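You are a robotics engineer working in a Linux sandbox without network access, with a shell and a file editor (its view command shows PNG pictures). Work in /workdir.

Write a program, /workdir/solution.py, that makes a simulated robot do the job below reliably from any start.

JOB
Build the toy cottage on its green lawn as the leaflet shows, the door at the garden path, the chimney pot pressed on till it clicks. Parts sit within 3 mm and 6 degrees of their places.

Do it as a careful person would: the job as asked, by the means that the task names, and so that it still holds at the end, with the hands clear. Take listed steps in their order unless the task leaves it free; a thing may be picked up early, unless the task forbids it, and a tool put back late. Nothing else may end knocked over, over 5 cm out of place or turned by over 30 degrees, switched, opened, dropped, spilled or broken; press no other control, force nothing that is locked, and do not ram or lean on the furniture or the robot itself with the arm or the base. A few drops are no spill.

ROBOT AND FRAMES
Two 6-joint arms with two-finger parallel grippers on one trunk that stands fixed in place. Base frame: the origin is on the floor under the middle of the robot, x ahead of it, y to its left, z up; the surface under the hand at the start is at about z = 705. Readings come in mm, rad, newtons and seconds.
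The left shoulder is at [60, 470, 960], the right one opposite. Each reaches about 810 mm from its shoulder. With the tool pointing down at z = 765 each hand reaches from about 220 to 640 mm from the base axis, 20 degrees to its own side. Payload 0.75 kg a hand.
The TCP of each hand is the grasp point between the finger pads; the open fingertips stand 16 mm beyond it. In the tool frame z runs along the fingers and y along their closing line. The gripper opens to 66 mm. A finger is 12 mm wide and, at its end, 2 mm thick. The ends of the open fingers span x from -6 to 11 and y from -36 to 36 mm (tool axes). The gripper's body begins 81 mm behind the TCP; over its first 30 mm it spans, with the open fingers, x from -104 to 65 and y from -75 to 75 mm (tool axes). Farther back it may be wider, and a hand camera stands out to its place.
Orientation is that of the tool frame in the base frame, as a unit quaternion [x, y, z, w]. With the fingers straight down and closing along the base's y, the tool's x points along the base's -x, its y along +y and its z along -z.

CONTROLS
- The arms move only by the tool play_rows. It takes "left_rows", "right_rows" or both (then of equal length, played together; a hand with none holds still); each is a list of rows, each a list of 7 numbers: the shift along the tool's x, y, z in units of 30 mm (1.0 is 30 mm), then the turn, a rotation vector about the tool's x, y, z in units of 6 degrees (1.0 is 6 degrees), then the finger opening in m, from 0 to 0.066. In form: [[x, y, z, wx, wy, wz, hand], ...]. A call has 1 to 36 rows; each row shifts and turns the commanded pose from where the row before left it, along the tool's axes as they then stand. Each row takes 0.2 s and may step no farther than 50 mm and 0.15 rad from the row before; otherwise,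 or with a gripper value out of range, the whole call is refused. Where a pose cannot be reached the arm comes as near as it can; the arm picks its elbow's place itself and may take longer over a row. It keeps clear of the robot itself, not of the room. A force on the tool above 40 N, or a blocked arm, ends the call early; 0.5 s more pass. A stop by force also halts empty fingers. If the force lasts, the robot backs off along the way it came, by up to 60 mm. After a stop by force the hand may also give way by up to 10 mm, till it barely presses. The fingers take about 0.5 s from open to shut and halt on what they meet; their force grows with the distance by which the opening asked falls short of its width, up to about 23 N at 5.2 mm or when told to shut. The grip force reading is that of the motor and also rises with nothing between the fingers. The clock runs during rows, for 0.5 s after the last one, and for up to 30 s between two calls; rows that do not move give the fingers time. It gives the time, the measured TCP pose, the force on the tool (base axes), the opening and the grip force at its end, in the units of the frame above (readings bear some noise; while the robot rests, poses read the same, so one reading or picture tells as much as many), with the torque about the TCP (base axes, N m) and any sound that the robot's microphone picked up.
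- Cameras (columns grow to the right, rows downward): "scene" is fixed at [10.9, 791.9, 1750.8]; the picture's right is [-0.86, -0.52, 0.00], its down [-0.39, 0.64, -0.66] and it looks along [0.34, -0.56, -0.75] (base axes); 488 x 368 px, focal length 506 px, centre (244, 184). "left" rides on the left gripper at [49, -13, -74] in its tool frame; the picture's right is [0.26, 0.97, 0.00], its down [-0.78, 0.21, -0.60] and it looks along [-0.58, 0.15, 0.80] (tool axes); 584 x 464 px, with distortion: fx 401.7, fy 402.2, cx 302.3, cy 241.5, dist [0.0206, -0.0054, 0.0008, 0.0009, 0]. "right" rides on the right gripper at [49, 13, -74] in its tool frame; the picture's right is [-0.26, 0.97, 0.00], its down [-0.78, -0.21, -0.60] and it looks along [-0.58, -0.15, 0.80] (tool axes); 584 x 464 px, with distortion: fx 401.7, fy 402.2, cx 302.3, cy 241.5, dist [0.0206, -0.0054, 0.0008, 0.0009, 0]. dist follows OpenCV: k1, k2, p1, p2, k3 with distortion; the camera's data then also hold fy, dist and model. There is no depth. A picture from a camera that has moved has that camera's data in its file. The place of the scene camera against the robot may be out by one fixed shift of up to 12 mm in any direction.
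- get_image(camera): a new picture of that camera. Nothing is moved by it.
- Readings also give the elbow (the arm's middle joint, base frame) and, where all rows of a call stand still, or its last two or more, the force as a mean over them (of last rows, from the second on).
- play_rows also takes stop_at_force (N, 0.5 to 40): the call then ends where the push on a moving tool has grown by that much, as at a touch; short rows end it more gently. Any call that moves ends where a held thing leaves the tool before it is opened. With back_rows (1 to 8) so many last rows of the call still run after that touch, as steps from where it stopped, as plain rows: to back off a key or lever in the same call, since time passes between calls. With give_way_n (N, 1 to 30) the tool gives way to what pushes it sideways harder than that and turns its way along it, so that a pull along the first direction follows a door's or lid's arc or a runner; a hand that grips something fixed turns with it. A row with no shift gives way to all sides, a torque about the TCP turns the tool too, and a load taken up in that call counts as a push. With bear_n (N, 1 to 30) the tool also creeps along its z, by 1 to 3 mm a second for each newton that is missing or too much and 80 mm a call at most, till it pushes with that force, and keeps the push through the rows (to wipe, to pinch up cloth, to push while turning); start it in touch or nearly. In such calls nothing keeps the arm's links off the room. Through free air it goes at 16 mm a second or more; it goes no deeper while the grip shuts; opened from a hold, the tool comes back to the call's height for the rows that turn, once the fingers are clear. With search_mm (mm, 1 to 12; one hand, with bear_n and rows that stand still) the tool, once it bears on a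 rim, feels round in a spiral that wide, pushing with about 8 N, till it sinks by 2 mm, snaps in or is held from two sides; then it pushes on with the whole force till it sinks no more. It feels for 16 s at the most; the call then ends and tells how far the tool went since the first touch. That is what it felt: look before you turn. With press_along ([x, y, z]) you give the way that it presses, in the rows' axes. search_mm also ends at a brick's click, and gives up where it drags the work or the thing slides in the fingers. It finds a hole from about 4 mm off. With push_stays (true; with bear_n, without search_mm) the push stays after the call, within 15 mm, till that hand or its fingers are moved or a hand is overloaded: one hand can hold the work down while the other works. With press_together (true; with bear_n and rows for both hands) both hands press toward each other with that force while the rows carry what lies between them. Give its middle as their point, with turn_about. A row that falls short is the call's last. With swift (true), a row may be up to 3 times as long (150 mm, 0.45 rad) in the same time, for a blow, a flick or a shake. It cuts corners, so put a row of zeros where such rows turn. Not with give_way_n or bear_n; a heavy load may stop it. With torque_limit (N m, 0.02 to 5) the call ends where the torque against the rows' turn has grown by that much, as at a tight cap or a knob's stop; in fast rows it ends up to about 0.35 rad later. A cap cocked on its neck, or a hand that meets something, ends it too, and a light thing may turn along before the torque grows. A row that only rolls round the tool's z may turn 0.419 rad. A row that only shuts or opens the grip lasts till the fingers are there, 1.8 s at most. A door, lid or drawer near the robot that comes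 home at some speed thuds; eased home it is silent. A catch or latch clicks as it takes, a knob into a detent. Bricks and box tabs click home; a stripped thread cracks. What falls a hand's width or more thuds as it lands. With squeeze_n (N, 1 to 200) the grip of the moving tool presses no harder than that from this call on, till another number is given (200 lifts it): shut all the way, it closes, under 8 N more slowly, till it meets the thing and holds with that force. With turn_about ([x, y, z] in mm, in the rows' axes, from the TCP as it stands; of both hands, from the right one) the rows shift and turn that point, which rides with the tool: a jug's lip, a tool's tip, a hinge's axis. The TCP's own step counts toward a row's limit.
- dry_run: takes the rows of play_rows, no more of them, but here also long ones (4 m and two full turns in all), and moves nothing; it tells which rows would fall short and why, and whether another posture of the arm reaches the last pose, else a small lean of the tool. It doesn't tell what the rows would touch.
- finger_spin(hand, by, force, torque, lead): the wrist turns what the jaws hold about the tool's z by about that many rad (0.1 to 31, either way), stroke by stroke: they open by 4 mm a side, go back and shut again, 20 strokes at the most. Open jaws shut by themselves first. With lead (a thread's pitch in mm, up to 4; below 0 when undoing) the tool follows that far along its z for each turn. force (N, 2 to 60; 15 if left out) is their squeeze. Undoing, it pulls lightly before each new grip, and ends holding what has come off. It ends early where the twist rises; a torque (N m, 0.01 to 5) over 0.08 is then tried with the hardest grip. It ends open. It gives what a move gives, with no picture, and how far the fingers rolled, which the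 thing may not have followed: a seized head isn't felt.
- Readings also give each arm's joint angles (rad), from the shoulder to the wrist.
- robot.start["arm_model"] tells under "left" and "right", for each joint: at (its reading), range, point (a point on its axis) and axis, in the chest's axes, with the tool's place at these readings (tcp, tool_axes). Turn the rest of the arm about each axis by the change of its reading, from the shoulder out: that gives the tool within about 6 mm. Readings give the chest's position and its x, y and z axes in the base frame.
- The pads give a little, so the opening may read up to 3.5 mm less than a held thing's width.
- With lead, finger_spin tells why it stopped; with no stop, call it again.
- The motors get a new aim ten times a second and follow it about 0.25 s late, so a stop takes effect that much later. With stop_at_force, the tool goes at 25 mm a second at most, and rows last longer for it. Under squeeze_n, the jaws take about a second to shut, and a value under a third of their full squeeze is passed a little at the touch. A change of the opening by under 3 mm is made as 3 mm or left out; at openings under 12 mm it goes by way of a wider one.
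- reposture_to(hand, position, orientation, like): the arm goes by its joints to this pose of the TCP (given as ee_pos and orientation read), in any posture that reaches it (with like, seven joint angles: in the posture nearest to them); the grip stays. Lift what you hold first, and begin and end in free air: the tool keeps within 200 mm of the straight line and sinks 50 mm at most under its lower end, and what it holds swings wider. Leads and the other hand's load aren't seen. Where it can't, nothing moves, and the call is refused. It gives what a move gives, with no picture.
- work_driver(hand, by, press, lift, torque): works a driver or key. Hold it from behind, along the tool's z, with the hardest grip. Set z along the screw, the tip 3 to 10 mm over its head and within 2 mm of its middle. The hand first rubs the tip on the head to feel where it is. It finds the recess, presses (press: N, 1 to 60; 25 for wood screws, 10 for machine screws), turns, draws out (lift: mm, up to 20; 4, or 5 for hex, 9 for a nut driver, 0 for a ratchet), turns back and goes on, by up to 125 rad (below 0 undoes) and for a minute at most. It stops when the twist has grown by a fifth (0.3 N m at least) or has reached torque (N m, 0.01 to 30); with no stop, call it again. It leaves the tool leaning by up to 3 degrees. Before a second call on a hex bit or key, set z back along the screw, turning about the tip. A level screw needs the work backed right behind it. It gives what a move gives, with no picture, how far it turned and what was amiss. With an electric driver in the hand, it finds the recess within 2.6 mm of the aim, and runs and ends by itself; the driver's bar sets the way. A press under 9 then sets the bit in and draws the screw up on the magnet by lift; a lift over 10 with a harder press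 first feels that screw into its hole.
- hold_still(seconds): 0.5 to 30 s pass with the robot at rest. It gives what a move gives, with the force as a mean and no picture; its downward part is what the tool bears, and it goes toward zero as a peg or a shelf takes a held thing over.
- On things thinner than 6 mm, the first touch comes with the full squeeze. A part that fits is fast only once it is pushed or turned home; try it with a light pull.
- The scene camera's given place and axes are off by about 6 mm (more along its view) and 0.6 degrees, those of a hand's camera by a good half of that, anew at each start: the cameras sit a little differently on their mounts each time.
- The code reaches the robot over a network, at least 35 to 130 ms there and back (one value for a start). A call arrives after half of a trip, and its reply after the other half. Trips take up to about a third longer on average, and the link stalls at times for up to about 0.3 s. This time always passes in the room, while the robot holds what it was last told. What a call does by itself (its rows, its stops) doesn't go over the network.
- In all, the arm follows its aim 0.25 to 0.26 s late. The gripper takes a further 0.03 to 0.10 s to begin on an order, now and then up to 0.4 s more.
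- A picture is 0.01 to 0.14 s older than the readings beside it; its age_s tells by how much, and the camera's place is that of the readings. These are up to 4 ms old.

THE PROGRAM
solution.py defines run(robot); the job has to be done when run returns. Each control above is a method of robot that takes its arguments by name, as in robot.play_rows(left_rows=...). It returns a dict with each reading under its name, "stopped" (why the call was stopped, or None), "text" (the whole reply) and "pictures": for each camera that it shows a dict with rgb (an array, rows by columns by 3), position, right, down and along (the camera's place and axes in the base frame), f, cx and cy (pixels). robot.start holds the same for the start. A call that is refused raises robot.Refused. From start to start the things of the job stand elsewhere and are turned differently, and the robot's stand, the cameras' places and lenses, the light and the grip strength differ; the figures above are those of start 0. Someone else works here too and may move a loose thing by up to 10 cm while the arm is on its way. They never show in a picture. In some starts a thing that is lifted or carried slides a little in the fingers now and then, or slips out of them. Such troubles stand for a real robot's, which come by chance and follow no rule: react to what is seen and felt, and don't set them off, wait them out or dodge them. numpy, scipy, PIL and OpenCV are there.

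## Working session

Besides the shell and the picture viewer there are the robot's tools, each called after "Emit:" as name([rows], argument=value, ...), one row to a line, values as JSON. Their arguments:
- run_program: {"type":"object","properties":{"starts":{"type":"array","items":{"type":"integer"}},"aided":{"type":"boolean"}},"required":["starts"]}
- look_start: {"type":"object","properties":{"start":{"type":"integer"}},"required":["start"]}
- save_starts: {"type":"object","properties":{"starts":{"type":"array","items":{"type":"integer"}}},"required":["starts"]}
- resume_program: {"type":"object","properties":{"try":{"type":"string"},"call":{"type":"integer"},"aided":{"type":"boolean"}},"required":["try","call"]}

Start 0 reads:
clock: 0.0
left_ee_pos: [349.6, 229.3, 1042.7]
left_orientation: [0.001, 1.0, 0.003, -0.004]
left_ft_force: [-0.1, 0.4, 0.5]
left_moment: [0.05, 0.01, 0.02]
left_opening: 65.9
left_gripper_force: 0.0
left_joint angles: [0.693, 0.063, 0.0, 1.552, 0.002, 1.536, 0.691]
left_elbow: [121.0, 419.9, 1256.0]
right_ee_pos: [343.7, -83.4, 1012.8]
right_orientation: [-0.001, 1.0, -0.006, -0.003]
right_ft_force: [0.2, 0.2, -0.1]
right_moment: [-0.04, 0.04, -0.01]
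right_opening: 65.9
right_gripper_force: 0.1
right_joint angles: [0.939, 0.443, 0.0, 1.105, -0.002, 1.607, 0.935]
right_elbow: [168.0, -323.1, 1205.0]
chest position: [0.0, -0.0, 960.1]
chest axes: [[1.0, -0.0002, 0.0], [0.0002, 1.0, 0.0], [0.0, 0.0, 1.0]]
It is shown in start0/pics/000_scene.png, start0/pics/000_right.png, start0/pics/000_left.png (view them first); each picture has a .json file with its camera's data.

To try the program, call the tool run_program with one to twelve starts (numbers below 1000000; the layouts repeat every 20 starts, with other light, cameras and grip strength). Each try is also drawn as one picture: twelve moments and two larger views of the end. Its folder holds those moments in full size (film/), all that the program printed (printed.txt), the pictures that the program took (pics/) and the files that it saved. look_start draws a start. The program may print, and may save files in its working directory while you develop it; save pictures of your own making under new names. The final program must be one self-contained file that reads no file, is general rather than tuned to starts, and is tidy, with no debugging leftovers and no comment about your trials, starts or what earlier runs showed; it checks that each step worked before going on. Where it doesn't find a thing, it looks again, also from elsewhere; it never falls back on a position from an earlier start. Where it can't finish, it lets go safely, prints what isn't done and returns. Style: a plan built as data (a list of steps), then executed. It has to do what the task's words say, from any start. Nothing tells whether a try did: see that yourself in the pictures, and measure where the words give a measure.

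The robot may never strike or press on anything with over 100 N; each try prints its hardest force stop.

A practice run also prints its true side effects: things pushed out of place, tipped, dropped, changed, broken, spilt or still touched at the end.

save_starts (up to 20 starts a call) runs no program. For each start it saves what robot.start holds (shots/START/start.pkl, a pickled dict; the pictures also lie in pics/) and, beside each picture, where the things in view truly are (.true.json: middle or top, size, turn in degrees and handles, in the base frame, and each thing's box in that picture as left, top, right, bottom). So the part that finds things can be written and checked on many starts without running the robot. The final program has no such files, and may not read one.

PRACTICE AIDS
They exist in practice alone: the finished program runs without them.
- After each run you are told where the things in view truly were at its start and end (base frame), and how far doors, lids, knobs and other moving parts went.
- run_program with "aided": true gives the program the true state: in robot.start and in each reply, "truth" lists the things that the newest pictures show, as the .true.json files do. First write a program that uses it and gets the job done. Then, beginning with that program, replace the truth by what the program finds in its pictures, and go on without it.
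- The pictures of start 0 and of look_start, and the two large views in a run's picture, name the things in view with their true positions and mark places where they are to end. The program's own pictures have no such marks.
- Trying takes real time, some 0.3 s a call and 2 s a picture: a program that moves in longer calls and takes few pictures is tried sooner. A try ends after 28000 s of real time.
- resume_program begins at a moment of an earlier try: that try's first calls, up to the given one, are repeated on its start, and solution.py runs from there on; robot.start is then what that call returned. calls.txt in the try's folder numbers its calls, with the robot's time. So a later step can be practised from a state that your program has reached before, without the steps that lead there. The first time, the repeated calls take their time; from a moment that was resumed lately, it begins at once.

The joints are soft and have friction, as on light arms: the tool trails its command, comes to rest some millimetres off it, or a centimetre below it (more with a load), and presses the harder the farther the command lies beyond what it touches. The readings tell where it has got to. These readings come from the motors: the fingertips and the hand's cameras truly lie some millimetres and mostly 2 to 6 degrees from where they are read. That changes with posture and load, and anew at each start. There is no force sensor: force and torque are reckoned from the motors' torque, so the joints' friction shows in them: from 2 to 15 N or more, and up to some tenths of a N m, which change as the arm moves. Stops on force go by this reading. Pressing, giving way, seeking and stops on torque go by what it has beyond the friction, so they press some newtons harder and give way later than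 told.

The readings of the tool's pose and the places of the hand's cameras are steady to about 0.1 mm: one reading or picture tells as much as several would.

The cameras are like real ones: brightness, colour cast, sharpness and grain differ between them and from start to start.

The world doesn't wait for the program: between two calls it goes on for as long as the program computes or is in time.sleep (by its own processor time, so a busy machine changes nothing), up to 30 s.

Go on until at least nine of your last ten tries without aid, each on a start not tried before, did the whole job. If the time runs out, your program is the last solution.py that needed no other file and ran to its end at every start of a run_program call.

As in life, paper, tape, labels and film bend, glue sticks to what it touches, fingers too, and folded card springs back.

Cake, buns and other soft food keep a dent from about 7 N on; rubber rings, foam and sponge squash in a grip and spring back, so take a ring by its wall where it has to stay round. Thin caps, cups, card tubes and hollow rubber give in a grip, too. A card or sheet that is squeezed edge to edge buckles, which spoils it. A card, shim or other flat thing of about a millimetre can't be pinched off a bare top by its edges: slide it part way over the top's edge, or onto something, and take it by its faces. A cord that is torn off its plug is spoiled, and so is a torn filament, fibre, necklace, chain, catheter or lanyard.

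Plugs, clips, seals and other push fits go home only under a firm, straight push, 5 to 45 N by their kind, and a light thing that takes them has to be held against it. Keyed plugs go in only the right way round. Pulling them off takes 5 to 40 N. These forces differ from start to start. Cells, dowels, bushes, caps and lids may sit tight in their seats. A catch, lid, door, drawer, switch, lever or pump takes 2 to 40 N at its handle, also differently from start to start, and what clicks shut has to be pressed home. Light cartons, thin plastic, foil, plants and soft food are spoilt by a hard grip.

```bash
cd /workdir; ls -laR . | head -50; cat start0/pics/*.json; nproc; python3 -c "import numpy, scipy, cv2; print(numpy.__version__, scipy.__version__, cv2.__version__)"
```

```text
.:
total 16
drwxr-xr-x  4 agent agent 4096 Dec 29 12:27 .
drwxr-xr-x 22 root  root  4096 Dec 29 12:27 ..
drwxr-xr-x  2 agent agent 4096 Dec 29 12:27 pics
drwxr-xr-x  3 agent agent 4096 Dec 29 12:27 start0

./pics:
total 8
drwxr-xr-x 2 agent agent 4096 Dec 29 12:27 .
drwxr-xr-x 4 agent agent 4096 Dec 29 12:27 ..

./start0:
total 12
drwxr-xr-x 3 agent agent 4096 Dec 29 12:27 .
drwxr-xr-x 4 agent agent 4096 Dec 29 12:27 ..
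drwxr-xr-x 2 agent agent 4096 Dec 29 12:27 pics

./start0/pics:
total 972
drwxr-xr-x 2 agent agent   4096 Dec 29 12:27 .
drwxr-xr-x 3 agent agent   4096 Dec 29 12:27 ..
-rw-r--r-- 1 agent agent    274 Jan  1  1970 000_left.json
-rw-r--r-- 1 agent agent 391465 Jan  1  1970 000_left.png
-rw-r--r-- 1 agent agent    273 Jan  1  1970 000_right.json
-rw-r--r-- 1 agent agent 296147 Jan  1  1970 000_right.png
-rw-r--r-- 1 agent agent    194 Jan  1  1970 000_scene.json
-rw-r--r-- 1 agent agent 282386 Jan  1  1970 000_scene.png
{"position": [301.2, 215.6, 1116.1], "right": [-0.2538, 0.9672, 0.0066], "down": [0.7809, 0.2009, 0.5915], "along": [0.5708, 0.1552, -0.8063], "f": 401.7, "cx": 302.3, "cy": 241.5, "fy": 402.2, "dist": [0.0206, -0.0054, 0.0008, 0.0009, 0], "model": "radial", "age_s": 0.041}{"position": [296.2, -69.8, 1086.4], "right": [0.2555, 0.9667, -0.0131], "down": [0.7797, -0.1981, 0.594], "along": [0.5717, -0.162, -0.8043], "f": 401.7, "cx": 302.3, "cy": 241.5, "fy": 402.2, "dist": [0.0206, -0.0054, 0.0008, 0.0009, 0], "model": "radial", "age_s": 0.05}{"position": [10.9, 791.9, 1750.8], "right": [-0.8551, -0.5185, 0.0], "down": [-0.39, 0.6432, -0.6589], "along": [0.3416, -0.5634, -0.7522], "f": 505.5, "cx": 244.0, "cy": 184.0, "age_s": 0.075}2
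2.3.5 1.16.1 4.12.0
```

View /workdir/start0/pics/000_scene.png

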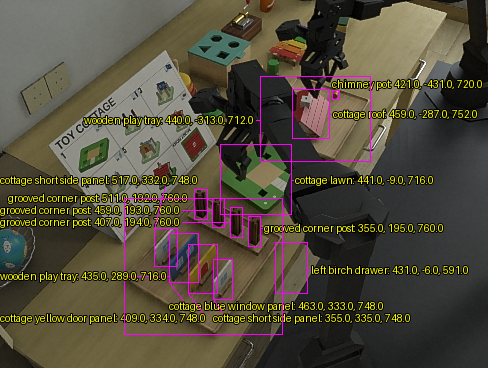

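View /workdir/start0/pics/000_right.png

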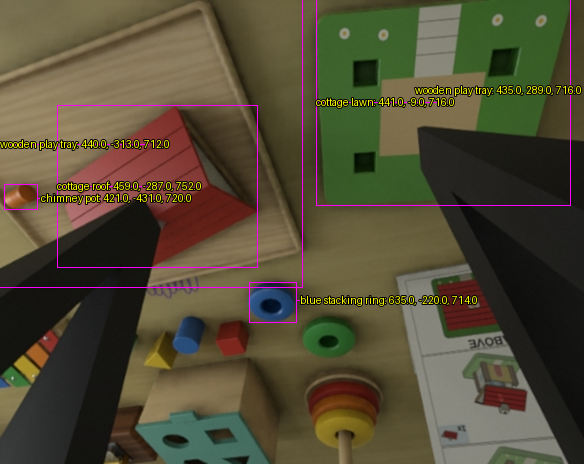

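View /workdir/start0/pics/000_left.png

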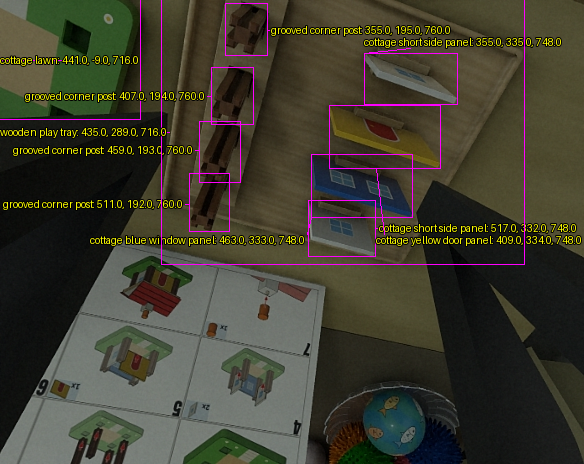

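Emit:
save_starts(starts=[0,1,2,3,4,5,6,7,8,9,10,11,12,13,14,15,16,17,18,19])

```text
shots/0: start.pkl, pics/000_scene.true.json, pics/000_right.true.json, pics/000_left.true.json
shots/1: start.pkl, pics/000_scene.true.json, pics/000_right.true.json, pics/000_left.true.json
shots/2: start.pkl, pics/000_scene.true.json, pics/000_right.true.json, pics/000_left.true.json
shots/3: start.pkl, pics/000_scene.true.json, pics/000_right.true.json, pics/000_left.true.json
shots/4: start.pkl, pics/000_scene.true.json, pics/000_right.true.json, pics/000_left.true.json
shots/5: start.pkl, pics/000_scene.true.json, pics/000_right.true.json, pics/000_left.true.json
shots/6: start.pkl, pics/000_scene.true.json, pics/000_right.true.json, pics/000_left.true.json
shots/7: start.pkl, pics/000_scene.true.json, pics/000_right.true.json, pics/000_left.true.json
shots/8: start.pkl, pics/000_scene.true.json, pics/000_right.true.json, pics/000_left.true.json
shots/9: start.pkl, pics/000_scene.true.json, pics/000_right.true.json, pics/000_left.true.json
shots/10: start.pkl, pics/000_scene.true.json, pics/000_right.true.json, pics/000_left.true.json
shots/11: start.pkl, pics/000_scene.true.json, pics/000_right.true.json, pics/000_left.true.json
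shots/12: start.pkl, pics/000_scene.true.json, pics/000_right.true.json, pics/000_left.true.json
shots/13: start.pkl, pics/000_scene.true.json, pics/000_right.true.json, pics/000_left.true.json
shots/14: start.pkl, pics/000_scene.true.json, pics/000_right.true.json, pics/000_left.true.json
shots/15: start.pkl, pics/000_scene.true.json, pics/000_right.true.json, pics/000_left.true.json
shots/16: start.pkl, pics/000_scene.true.json, pics/000_right.true.json, pics/000_left.true.json
shots/17: start.pkl, pics/000_scene.true.json, pics/000_right.true.json, pics/000_left.true.json
shots/18: start.pkl, pics/000_scene.true.json, pics/000_right.true.json, pics/000_left.true.json
shots/19: start.pkl, pics/000_scene.true.json, pics/000_right.true.json, pics/000_left.true.json
```

```bash
cd /workdir; ls shots/0 shots/0/pics; cat shots/0/pics/*.true.json; python3 -c "
import pickle
d=pickle.load(open('shots/0/start.pkl','rb'))
for k,v in d.items():
    if k=='pictures':
        for c,p in v.items(): print(c,{a:(b.shape if a=='rgb' else b) for a,b in p.items()})
    else: print(k,repr(v))
"
```

```text
shots/0:
pics
start.pkl

shots/0/pics:
000_left.json
000_left.png
000_left.true.json
000_right.json
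000_right.png
000_right.true.json
000_scene.json
000_scene.png
000_scene.true.json
{"time_s": 0.0, "things": [{"name": "cottage lawn", "centre": [441.0, -9.0, 716.0], "size": [190.0, 170.0, 22.0], "yaw": -101.0, "tilt": 0, "foot_top_z": [705.0, 727.0], "box": [-5, -2, 140, 119]}, {"name": "grooved corner post", "centre": [355.0, 195.0, 760.0], "size": [20.0, 20.0, 99.0], "yaw": -91.0, "tilt": 0, "foot_top_z": [711.0, 810.0], "box": [225, 3, 267, 55]}, {"name": "grooved corner post", "centre": [407.0, 194.0, 760.0], "size": [20.0, 20.0, 99.0], "yaw": -91.0, "tilt": 0, "foot_top_z": [711.0, 810.0], "box": [211, 67, 253, 124]}, {"name": "grooved corner post", "centre": [459.0, 193.0, 760.0], "size": [20.0, 20.0, 99.0], "yaw": -91.0, "tilt": 0, "foot_top_z": [711.0, 810.0], "box": [199, 121, 240, 182]}, {"name": "grooved corner post", "centre": [511.0, 192.0, 760.0], "size": [20.0, 20.0, 99.0], "yaw": -91.0, "tilt": 0, "foot_top_z": [711.0, 810.0], "box": [189, 173, 229, 231]}, {"name": "cottage blue window panel", "centre": [463.0, 333.0, 748.0], "size": [99.0, 5.0, 75.0], "yaw": -91.0, "tilt": 0, "foot_top_z": [711.0, 786.0], "box": [311, 154, 412, 217]}, {"name": "cottage short side panel", "centre": [355.0, 335.0, 748.0], "size": [69.0, 5.0, 75.0], "yaw": -91.0, "tilt": 0, "foot_top_z": [711.0, 786.0], "box": [364, 53, 457, 104]}, {"name": "cottage short side panel", "centre": [517.0, 332.0, 748.0], "size": [69.0, 5.0, 75.0], "yaw": -91.0, "tilt": 0, "foot_top_z": [711.0, 786.0], "box": [308, 200, 375, 256]}, {"name": "cottage yellow door panel", "centre": [409.0, 334.0, 748.0], "size": [99.0, 5.0, 75.0], "yaw": -91.0, "tilt": 0, "foot_top_z": [711.0, 786.0], "box": [329, 105, 440, 168]}, {"name": "cottage roof", "centre": [459.0, -287.0, 752.0], "size": [164.0, 130.0, 82.0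], "yaw": -74.0, "tilt": 0, "foot_top_z": [711.0, 793.0]}, {"name": "chimney pot", "centre": [421.0, -431.0, 720.0], "size": [20.0, 20.0, 24.0], "yaw": -79.0, "tilt": 88, "foot_top_z": [710.0, 731.0]}, {"name": "wooden play tray", "centre": [435.0, 289.0, 716.0], "size": [300.0, 260.0, 22.0], "yaw": -91.0, "tilt": 0, "foot_top_z": [705.0, 727.0], "box": [161, -2, 524, 264]}, {"name": "wooden play tray", "centre": [440.0, -313.0, 712.0], "size": [300.0, 260.0, 14.0], "yaw": -88.0, "tilt": 0, "foot_top_z": [705.0, 719.0]}, {"name": "blue stacking ring", "centre": [635.0, -220.0, 714.0], "size": [60.0, 60.0, 18.0], "yaw": -90.0, "tilt": 0, "foot_top_z": [705.0, 723.0]}, {"name": "left birch drawer", "centre": [431.0, -6.0, 591.0], "handles": [[250.0, -6.0, 610.0]], "moves": "slides", "axis": [-1.0, 0.0, 0.0], "now": 0.0, "shut_open": [0.0, 304.0]}]}{"time_s": 0.0, "things": [{"name": "cottage lawn", "centre": [441.0, -9.0, 716.0], "size": [190.0, 170.0, 22.0], "yaw": -101.0, "tilt": 0, "foot_top_z": [705.0, 727.0], "box": [316, -2, 570, 205]}, {"name": "grooved corner post", "centre": [355.0, 195.0, 760.0], "size": [20.0, 20.0, 99.0], "yaw": -91.0, "tilt": 0, "foot_top_z": [711.0, 810.0]}, {"name": "grooved corner post", "centre": [407.0, 194.0, 760.0], "size": [20.0, 20.0, 99.0], "yaw": -91.0, "tilt": 0, "foot_top_z": [711.0, 810.0]}, {"name": "grooved corner post", "centre": [459.0, 193.0, 760.0], "size": [20.0, 20.0, 99.0], "yaw": -91.0, "tilt": 0, "foot_top_z": [711.0, 810.0]}, {"name": "grooved corner post", "centre": [511.0, 192.0, 760.0], "size": [20.0, 20.0, 99.0], "yaw": -91.0, "tilt": 0, "foot_top_z": [711.0, 810.0]}, {"name": "cottage blue window panel", "centre": [463.0, 333.0, 748.0], "size": [99.0, 5.0, 75.0], "yaw": -91.0, "tilt": 0, "foot_top_z": [711.0, 786.0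]}, {"name": "cottage short side panel", "centre": [355.0, 335.0, 748.0], "size": [69.0, 5.0, 75.0], "yaw": -91.0, "tilt": 0, "foot_top_z": [711.0, 786.0]}, {"name": "cottage short side panel", "centre": [517.0, 332.0, 748.0], "size": [69.0, 5.0, 75.0], "yaw": -91.0, "tilt": 0, "foot_top_z": [711.0, 786.0]}, {"name": "cottage yellow door panel", "centre": [409.0, 334.0, 748.0], "size": [99.0, 5.0, 75.0], "yaw": -91.0, "tilt": 0, "foot_top_z": [711.0, 786.0]}, {"name": "cottage roof", "centre": [459.0, -287.0, 752.0], "size": [164.0, 130.0, 82.0], "yaw": -74.0, "tilt": 0, "foot_top_z": [711.0, 793.0], "box": [57, 105, 257, 267]}, {"name": "chimney pot", "centre": [421.0, -431.0, 720.0], "size": [20.0, 20.0, 24.0], "yaw": -79.0, "tilt": 88, "foot_top_z": [710.0, 731.0], "box": [4, 184, 37, 209]}, {"name": "wooden play tray", "centre": [435.0, 289.0, 716.0], "size": [300.0, 260.0, 22.0], "yaw": -91.0, "tilt": 0, "foot_top_z": [705.0, 727.0], "box": [593, 34, 611, 144]}, {"name": "wooden play tray", "centre": [440.0, -313.0, 712.0], "size": [300.0, 260.0, 14.0], "yaw": -88.0, "tilt": 0, "foot_top_z": [705.0, 719.0], "box": [-5, -1, 302, 287]}, {"name": "blue stacking ring", "centre": [635.0, -220.0, 714.0], "size": [60.0, 60.0, 18.0], "yaw": -90.0, "tilt": 0, "foot_top_z": [705.0, 723.0], "box": [249, 282, 296, 322]}, {"name": "left birch drawer", "centre": [431.0, -6.0, 591.0], "handles": [[250.0, -6.0, 610.0]], "moves": "slides", "axis": [-1.0, 0.0, 0.0], "now": 0.0, "shut_open": [0.0, 304.0]}]}{"time_s": 0.0, "things": [{"name": "cottage lawn", "centre": [441.0, -9.0, 716.0], "size": [190.0, 170.0, 22.0], "yaw": -101.0, "tilt": 0, "foot_top_z": [705.0, 727.0], "box": [220, 144, 291, 214]}, {"name": "grooved corner post", "centre": [355.0, 195.0, 760.0], "size": [20.0, 20.0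, 99.0], "yaw": -91.0, "tilt": 0, "foot_top_z": [711.0, 810.0], "box": [248, 216, 260, 246]}, {"name": "grooved corner post", "centre": [407.0, 194.0, 760.0], "size": [20.0, 20.0, 99.0], "yaw": -91.0, "tilt": 0, "foot_top_z": [711.0, 810.0], "box": [230, 207, 242, 237]}, {"name": "grooved corner post", "centre": [459.0, 193.0, 760.0], "size": [20.0, 20.0, 99.0], "yaw": -91.0, "tilt": 0, "foot_top_z": [711.0, 810.0], "box": [212, 198, 224, 227]}, {"name": "grooved corner post", "centre": [511.0, 192.0, 760.0], "size": [20.0, 20.0, 99.0], "yaw": -91.0, "tilt": 0, "foot_top_z": [711.0, 810.0], "box": [194, 189, 207, 219]}, {"name": "cottage blue window panel", "centre": [463.0, 333.0, 748.0], "size": [99.0, 5.0, 75.0], "yaw": -91.0, "tilt": 0, "foot_top_z": [711.0, 786.0], "box": [169, 233, 198, 282]}, {"name": "cottage short side panel", "centre": [355.0, 335.0, 748.0], "size": [69.0, 5.0, 75.0], "yaw": -91.0, "tilt": 0, "foot_top_z": [711.0, 786.0], "box": [213, 259, 232, 299]}, {"name": "cottage short side panel", "centre": [517.0, 332.0, 748.0], "size": [69.0, 5.0, 75.0], "yaw": -91.0, "tilt": 0, "foot_top_z": [711.0, 786.0], "box": [154, 228, 177, 266]}, {"name": "cottage yellow door panel", "centre": [409.0, 334.0, 748.0], "size": [99.0, 5.0, 75.0], "yaw": -91.0, "tilt": 0, "foot_top_z": [711.0, 786.0], "box": [188, 244, 217, 293]}, {"name": "cottage roof", "centre": [459.0, -287.0, 752.0], "size": [164.0, 130.0, 82.0], "yaw": -74.0, "tilt": 0, "foot_top_z": [711.0, 793.0], "box": [292, 89, 329, 138]}, {"name": "chimney pot", "centre": [421.0, -431.0, 720.0], "size": [20.0, 20.0, 24.0], "yaw": -79.0, "tilt": 88, "foot_top_z": [710.0, 731.0], "box": [332, 90, 339, 99]}, {"name": "wooden play tray", "centre": [435.0, 289.0, 716.0], "size": [300.0, 260.0, 22.0], "yaw": -91.0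, "tilt": 0, "foot_top_z": [705.0, 727.0], "box": [124, 198, 282, 334]}, {"name": "wooden play tray", "centre": [440.0, -313.0, 712.0], "size": [300.0, 260.0, 14.0], "yaw": -88.0, "tilt": 0, "foot_top_z": [705.0, 719.0], "box": [260, 76, 370, 161]}, {"name": "blue stacking ring", "centre": [635.0, -220.0, 714.0], "size": [60.0, 60.0, 18.0], "yaw": -90.0, "tilt": 0, "foot_top_z": [705.0, 723.0]}, {"name": "left birch drawer", "centre": [431.0, -6.0, 591.0], "handles": [[250.0, -6.0, 610.0]], "moves": "slides", "axis": [-1.0, 0.0, 0.0], "now": 0.0, "shut_open": [0.0, 304.0], "box": [275, 242, 307, 293]}]}stopped None
text 'clock: 0.0\nleft_ee_pos: [349.6, 229.3, 1042.7]\nleft_orientation: [0.001, 1.0, 0.003, -0.004]\nleft_ft_force: [-0.1, 0.4, 0.5]\nleft_moment: [0.05, 0.01, 0.02]\nleft_opening: 65.9\nleft_gripper_force: 0.0\nleft_joint angles: [0.693, 0.063, 0.0, 1.552, 0.002, 1.536, 0.691]\nleft_elbow: [121.0, 419.9, 1256.0]\nright_ee_pos: [343.7, -83.4, 1012.8]\nright_orientation: [-0.001, 1.0, -0.006, -0.003]\nright_ft_force: [0.2, 0.2, -0.1]\nright_moment: [-0.04, 0.04, -0.01]\nright_opening: 65.9\nright_gripper_force: 0.1\nright_joint angles: [0.939, 0.443, 0.0, 1.105, -0.002, 1.607, 0.935]\nright_elbow: [168.0, -323.1, 1205.0]\nchest position: [0.0, -0.0, 960.1]\nchest axes: [[1.0, -0.0002, 0.0], [0.0002, 1.0, 0.0], [0.0, 0.0, 1.0]]'
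clock 0.0
left_ee_pos [349.6, 229.3, 1042.7]
left_orientation [0.001, 1.0, 0.003, -0.004]
left_ft_force [-0.1, 0.4, 0.5]
left_moment [0.05, 0.01, 0.02]
left_opening 65.9
left_gripper_force 0.0
left_joint angles [0.693, 0.063, 0.0, 1.552, 0.002, 1.536, 0.691]
left_elbow [121.0, 419.9, 1256.0]
right_ee_pos [343.7, -83.4, 1012.8]
right_orientation [-0.001, 1.0, -0.006, -0.003]
right_ft_force [0.2, 0.2, -0.1]
right_moment [-0.04, 0.04, -0.01]
right_opening 65.9
right_gripper_force 0.1
right_joint angles [0.939, 0.443, 0.0, 1.105, -0.002, 1.607, 0.935]
right_elbow [168.0, -323.1, 1205.0]
chest position [0.0, -0.0, 960.1]
chest axes [[1.0, -0.0002, 0.0], [0.0002, 1.0, 0.0], [0.0, 0.0, 1.0]]
scene {'position': array([  10.9,  791.9, 1750.8]), 'right': array([-0.8551, -0.5185,  0.    ]), 'down': array([-0.39  ,  0.6432, -0.6589]), 'along': array([ 0.3416, -0.5634, -0.7522]), 'f': 505.5, 'cx': 244.0, 'cy': 184.0, 'age_s': 0.075, 'rgb': (368, 488, 3)}
right {'position': array([ 296.2,  -69.8, 1086.4]), 'right': array([ 0.2555,  0.9667, -0.0131]), 'down': array([ 0.7797, -0.1981,  0.594 ]), 'along': array([ 0.5717, -0.162 , -0.8043]), 'f': 401.7, 'cx': 302.3, 'cy': 241.5, 'fy': 402.2, 'dist': array([ 0.0206, -0.0054,  0.0008,  0.0009,  0.    ]), 'model': 'radial', 'age_s': 0.05, 'rgb': (464, 584, 3)}
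left {'position': array([ 301.2,  215.6, 1116.1]), 'right': array([-0.2538,  0.9672,  0.0066]), 'down': array([0.7809, 0.2009, 0.5915]), 'along': array([ 0.5708,  0.1552, -0.8063]), 'f': 401.7, 'cx': 302.3, 'cy': 241.5, 'fy': 402.2, 'dist': array([ 0.0206, -0.0054,  0.0008,  0.0009,  0.    ]), 'model': 'radial', 'age_s': 0.041, 'rgb': (464, 584, 3)}
arm_model {'left': {'at': [0.69255, 0.0637, 0.0, 1.5509, 0.00209, 1.53659, 0.69028], 'range': [[-3.05433, 3.05433], [-1.81514, 1.22173], [0.0, 0.0], [0.03491, 3.10669], [-3.05433, 3.05433], [-1.8326, 2.19911], [-3.05433, 3.05433]], 'point': [[60.0, 470.0, -48.0], [60.0, 470.0, 0.0], [60.0, 470.0, 0.0], [120.4, 419.9, 295.6], [274.2, 292.3, 286.8], [351.1, 228.5, 282.4], [350.2, 229.0, 177.7]], 'axis': [[0.0, 0.0, -1.0], [0.6384, 0.7697, 0.0], [0.0, 0.0, 0.0], [0.6384, 0.7697, 0.0], [-0.7689, 0.6378, 0.0438], [0.6384, 0.7697, -0.002], [0.0087, -0.0046, 1.0]], 'slides': [False, False, False, False, False, False, False], 'tcp': [349.4, 229.4, 82.7], 'tool_axes': [[-1.0, 0.0013, 0.0079], [0.0013, 1.0, 0.0046], [-0.0079, 0.0046, -1.0]]}, 'right': {'at': [0.93829, 0.44331, 0.0, 1.10444, -0.00122, 1.60745, 0.93585], 'range': [[-3.05433, 3.05433], [-1.81514, 1.22173], [0.0, 0.0], [0.03491, 3.10669], [-3.05433, 3.05433], [-1.8326, 2.19911], [-3.05433, 3.05433]], 'point': [[60.0, -470.0, -48.1], [60.0, -470.0, 0.0], [60.0, -470.0, 0.0], [167.9, -322.8, 245.5], [286.1, -161.6, 250.1], [345.2, -80.9, 252.4], [344.5, -82.2, 147.6]], 'axis': [[0.0, 0.0, 1.0], [-0.8065, 0.5912, 0.0], [0.0, 0.0, 0.0], [-0.8065, 0.5912, 0.0], [0.591, 0.8063, 0.023], [-0.8065, 0.5912, -0.0013], [-0.007, -0.0118, -0.9999]], 'slides': [False, False, False, False, False, False, False], 'tcp': [343.9, -83.3, 52.6], 'tool_axes': [[-1.0, -0.0015, 0.0063], [-0.0015,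 0.9999, -0.0118], [-0.0062, -0.0118, -0.9999]]}}
```

```bash
cd /workdir; mkdir -p v; cat > mont.py <<'E'
import sys, cv2, numpy as np
def mont(files, out, cols, scale=1.0, gamma=None):
    ims=[cv2.imread(f) for f in files]
    ims=[cv2.resize(i,None,fx=scale,fy=scale,interpolation=cv2.INTER_CUBIC if scale>1 else cv2.INTER_AREA) for i in ims]
    h=max(i.shape[0] for i in ims); w=max(i.shape[1] for i in ims)
    rows=(len(ims)+cols-1)//cols
    M=np.zeros((rows*h,cols*w,3),np.uint8)
    for k,i in enumerate(ims):
        if gamma: i=(255*(i/255.)**gamma).astype(np.uint8)
        cv2.putText(i,'/'.join(files[k].split('/')[-3:]).replace('pics/','').replace('.png',''),(3,14),0,0.45,(0,255,255),1)
        M[k//cols*h:k//cols*h+i.shape[0],k%cols*w:k%cols*w+i.shape[1]]=i
    cv2.imwrite(out,M)
if __name__=='__main__':
    mont(sys.argv[4:],sys.argv[1],int(sys.argv[2]),float(sys.argv[3]),0.75)
E
python3 mont.py v/a.png 4 1 shots/{0..11}/pics/000_scene.png
python3 mont.py v/b.png 1 3 shots/0/pics/000_scene.png
python3 - <<'E'
import json
for s in range(20):
    t=json.load(open(f'shots/{s}/pics/000_scene.true.json'))['things']
    print(s)
    for x in t:
        if 'size' in x: print('   ',x['name'][:28].ljust(28),x['centre'],x['size'],x['yaw'],x['tilt'],x['foot_top_z']) if s<4 else None
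E
```

```text
0
    cottage lawn                 [441.0, -9.0, 716.0] [190.0, 170.0, 22.0] -101.0 0 [705.0, 727.0]
    grooved corner post          [355.0, 195.0, 760.0] [20.0, 20.0, 99.0] -91.0 0 [711.0, 810.0]
    grooved corner post          [407.0, 194.0, 760.0] [20.0, 20.0, 99.0] -91.0 0 [711.0, 810.0]
    grooved corner post          [459.0, 193.0, 760.0] [20.0, 20.0, 99.0] -91.0 0 [711.0, 810.0]
    grooved corner post          [511.0, 192.0, 760.0] [20.0, 20.0, 99.0] -91.0 0 [711.0, 810.0]
    cottage blue window panel    [463.0, 333.0, 748.0] [99.0, 5.0, 75.0] -91.0 0 [711.0, 786.0]
    cottage short side panel     [355.0, 335.0, 748.0] [69.0, 5.0, 75.0] -91.0 0 [711.0, 786.0]
    cottage short side panel     [517.0, 332.0, 748.0] [69.0, 5.0, 75.0] -91.0 0 [711.0, 786.0]
    cottage yellow door panel    [409.0, 334.0, 748.0] [99.0, 5.0, 75.0] -91.0 0 [711.0, 786.0]
    cottage roof                 [459.0, -287.0, 752.0] [164.0, 130.0, 82.0] -74.0 0 [711.0, 793.0]
    chimney pot                  [421.0, -431.0, 720.0] [20.0, 20.0, 24.0] -79.0 88 [710.0, 731.0]
    wooden play tray             [435.0, 289.0, 716.0] [300.0, 260.0, 22.0] -91.0 0 [705.0, 727.0]
    wooden play tray             [440.0, -313.0, 712.0] [300.0, 260.0, 14.0] -88.0 0 [705.0, 719.0]
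    blue stacking ring           [635.0, -220.0, 714.0] [60.0, 60.0, 18.0] -90.0 0 [705.0, 723.0]
1
    cottage lawn                 [355.0, 84.0, 716.0] [190.0, 170.0, 22.0] -83.0 0 [705.0, 727.0]
    grooved corner post          [253.0, 271.0, 760.0] [20.0, 20.0, 99.0] -93.0 0 [711.0, 810.0]
    grooved corner post          [305.0, 268.0, 760.0] [20.0, 20.0, 99.0] -93.0 0 [711.0, 810.0]
    grooved corner post          [357.0, 266.0, 760.0] [20.0, 20.0, 99.0] -93.0 0 [711.0, 810.0]
    grooved corner post          [409.0, 263.0, 760.0] [20.0, 20.0, 99.0] -93.0 0 [711.0, 810.0]
    cottage blue window panel    [365.0, 406.0, 748.0] [99.0, 5.0, 75.0] -93.0 0 [711.0, 786.0]
    cottage short side panel     [257.0, 411.0, 748.0] [69.0, 5.0, 75.0] -93.0 0 [711.0, 786.0]
    cottage short side panel     [419.0, 403.0, 748.0] [69.0, 5.0, 75.0] -93.0 0 [711.0, 786.0]
    cottage yellow door panel    [311.0, 408.0, 748.0] [99.0, 5.0, 75.0] -93.0 0 [711.0, 786.0]
    cottage roof                 [305.0, -269.0, 752.0] [164.0, 130.0, 82.0] 138.0 0 [711.0, 793.0]
    chimney pot                  [347.0, -426.0, 714.0] [20.0, 20.0, 24.0] 89.0 88 [702.0, 726.0]
    wooden play tray             [336.0, 362.0, 716.0] [300.0, 260.0, 22.0] -93.0 0 [705.0, 727.0]
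    blue stacking ring           [535.0, -170.0, 714.0] [60.0, 60.0, 18.0] -90.0 0 [705.0, 723.0]
    wooden play tray             [314.0, -242.0, 712.0] [300.0, 260.0, 14.0] -88.0 0 [705.0, 719.0]
    green stacking ring          [615.0, -115.0, 714.0] [72.0, 72.0, 18.0] -90.0 0 [705.0, 723.0]
    leaflet                      [655.0, 186.0, 838.0] [420.0, 193.0, 265.0] -87.0 0 [705.0, 970.0]
2
    cottage lawn                 [418.0, 55.0, 716.0] [190.0, 170.0, 22.0] -87.0 0 [705.0, 727.0]
    grooved corner post          [306.0, 228.0, 760.0] [20.0, 20.0, 99.0] -90.0 0 [711.0, 810.0]
    grooved corner post          [358.0, 228.0, 760.0] [20.0, 20.0, 99.0] -90.0 0 [711.0, 810.0]
    grooved corner post          [410.0, 228.0, 760.0] [20.0, 20.0, 99.0] -90.0 0 [711.0, 810.0]
    grooved corner post          [462.0, 228.0, 760.0] [20.0, 20.0, 99.0] -90.0 0 [711.0, 810.0]
    cottage blue window panel    [411.0, 368.0, 748.0] [99.0, 5.0, 75.0] -90.0 0 [711.0, 786.0]
    cottage short side panel     [303.0, 368.0, 748.0] [69.0, 5.0, 75.0] -90.0 0 [711.0, 786.0]
    cottage short side panel     [465.0, 368.0, 748.0] [69.0, 5.0, 75.0] -90.0 0 [711.0, 786.0]
    cottage yellow door panel    [357.0, 368.0, 748.0] [99.0, 5.0, 75.0] -90.0 0 [711.0, 786.0]
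    cottage roof                 [419.0, -165.0, 752.0] [164.0, 130.0, 82.0] -176.0 0 [711.0, 793.0]
    chimney pot                  [372.0, -451.0, 714.0] [20.0, 20.0, 24.0] 171.0 88 [702.0, 726.0]
    wooden play tray             [384.0, 323.0, 716.0] [300.0, 260.0, 22.0] -90.0 0 [705.0, 727.0]
    wooden play tray             [379.0, -239.0, 712.0] [300.0, 260.0, 14.0] -87.0 0 [705.0, 719.0]
    leaflet                      [649.0, 187.0, 838.0] [420.0, 193.0, 265.0] -95.0 0 [705.0, 970.0]
    blue stacking ring           [585.0, -170.0, 714.0] [60.0, 60.0, 18.0] -90.0 0 [705.0, 723.0]
    green stacking ring          [665.0, -115.0, 714.0] [72.0, 72.0, 18.0] -90.0 0 [705.0, 723.0]
3
    cottage lawn                 [401.0, 100.0, 716.0] [190.0, 170.0, 22.0] -112.0 0 [705.0, 727.0]
    grooved corner post          [351.0, 310.0, 760.0] [20.0, 20.0, 99.0] -93.0 0 [711.0, 810.0]
    grooved corner post          [403.0, 307.0, 760.0] [20.0, 20.0, 99.0] -93.0 0 [711.0, 810.0]
    grooved corner post          [455.0, 305.0, 760.0] [20.0, 20.0, 99.0] -93.0 0 [711.0, 810.0]
    grooved corner post          [507.0, 302.0, 760.0] [20.0, 20.0, 99.0] -93.0 0 [711.0, 810.0]
    cottage blue window panel    [463.0, 444.0, 748.0] [99.0, 5.0, 75.0] -93.0 0 [711.0, 786.0]
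    cottage short side panel     [355.0, 450.0, 748.0] [69.0, 5.0, 75.0] -93.0 0 [711.0, 786.0]
    cottage short side panel     [517.0, 442.0, 748.0] [69.0, 5.0, 75.0] -93.0 0 [711.0, 786.0]
    cottage yellow door panel    [409.0, 447.0, 748.0] [99.0, 5.0, 75.0] -93.0 0 [711.0, 786.0]
    cottage roof                 [463.0, -226.0, 752.0] [164.0, 130.0, 82.0] -109.0 0 [711.0, 793.0]
    chimney pot                  [331.0, -260.0, 720.0] [20.0, 20.0, 24.0] -129.0 88 [710.0, 731.0]
    wooden play tray             [433.0, 401.0, 716.0] [300.0, 260.0, 22.0] -93.0 0 [705.0, 727.0]
    wooden play tray             [423.0, -208.0, 712.0] [300.0, 260.0, 14.0] -92.0 0 [705.0, 719.0]
    leaflet                      [689.0, 240.0, 838.0] [420.0, 193.0, 265.0] -90.0 0 [705.0, 970.0]
4
5
6
7
8
9
10
11
12
13
14
15
16
17
18
19
```

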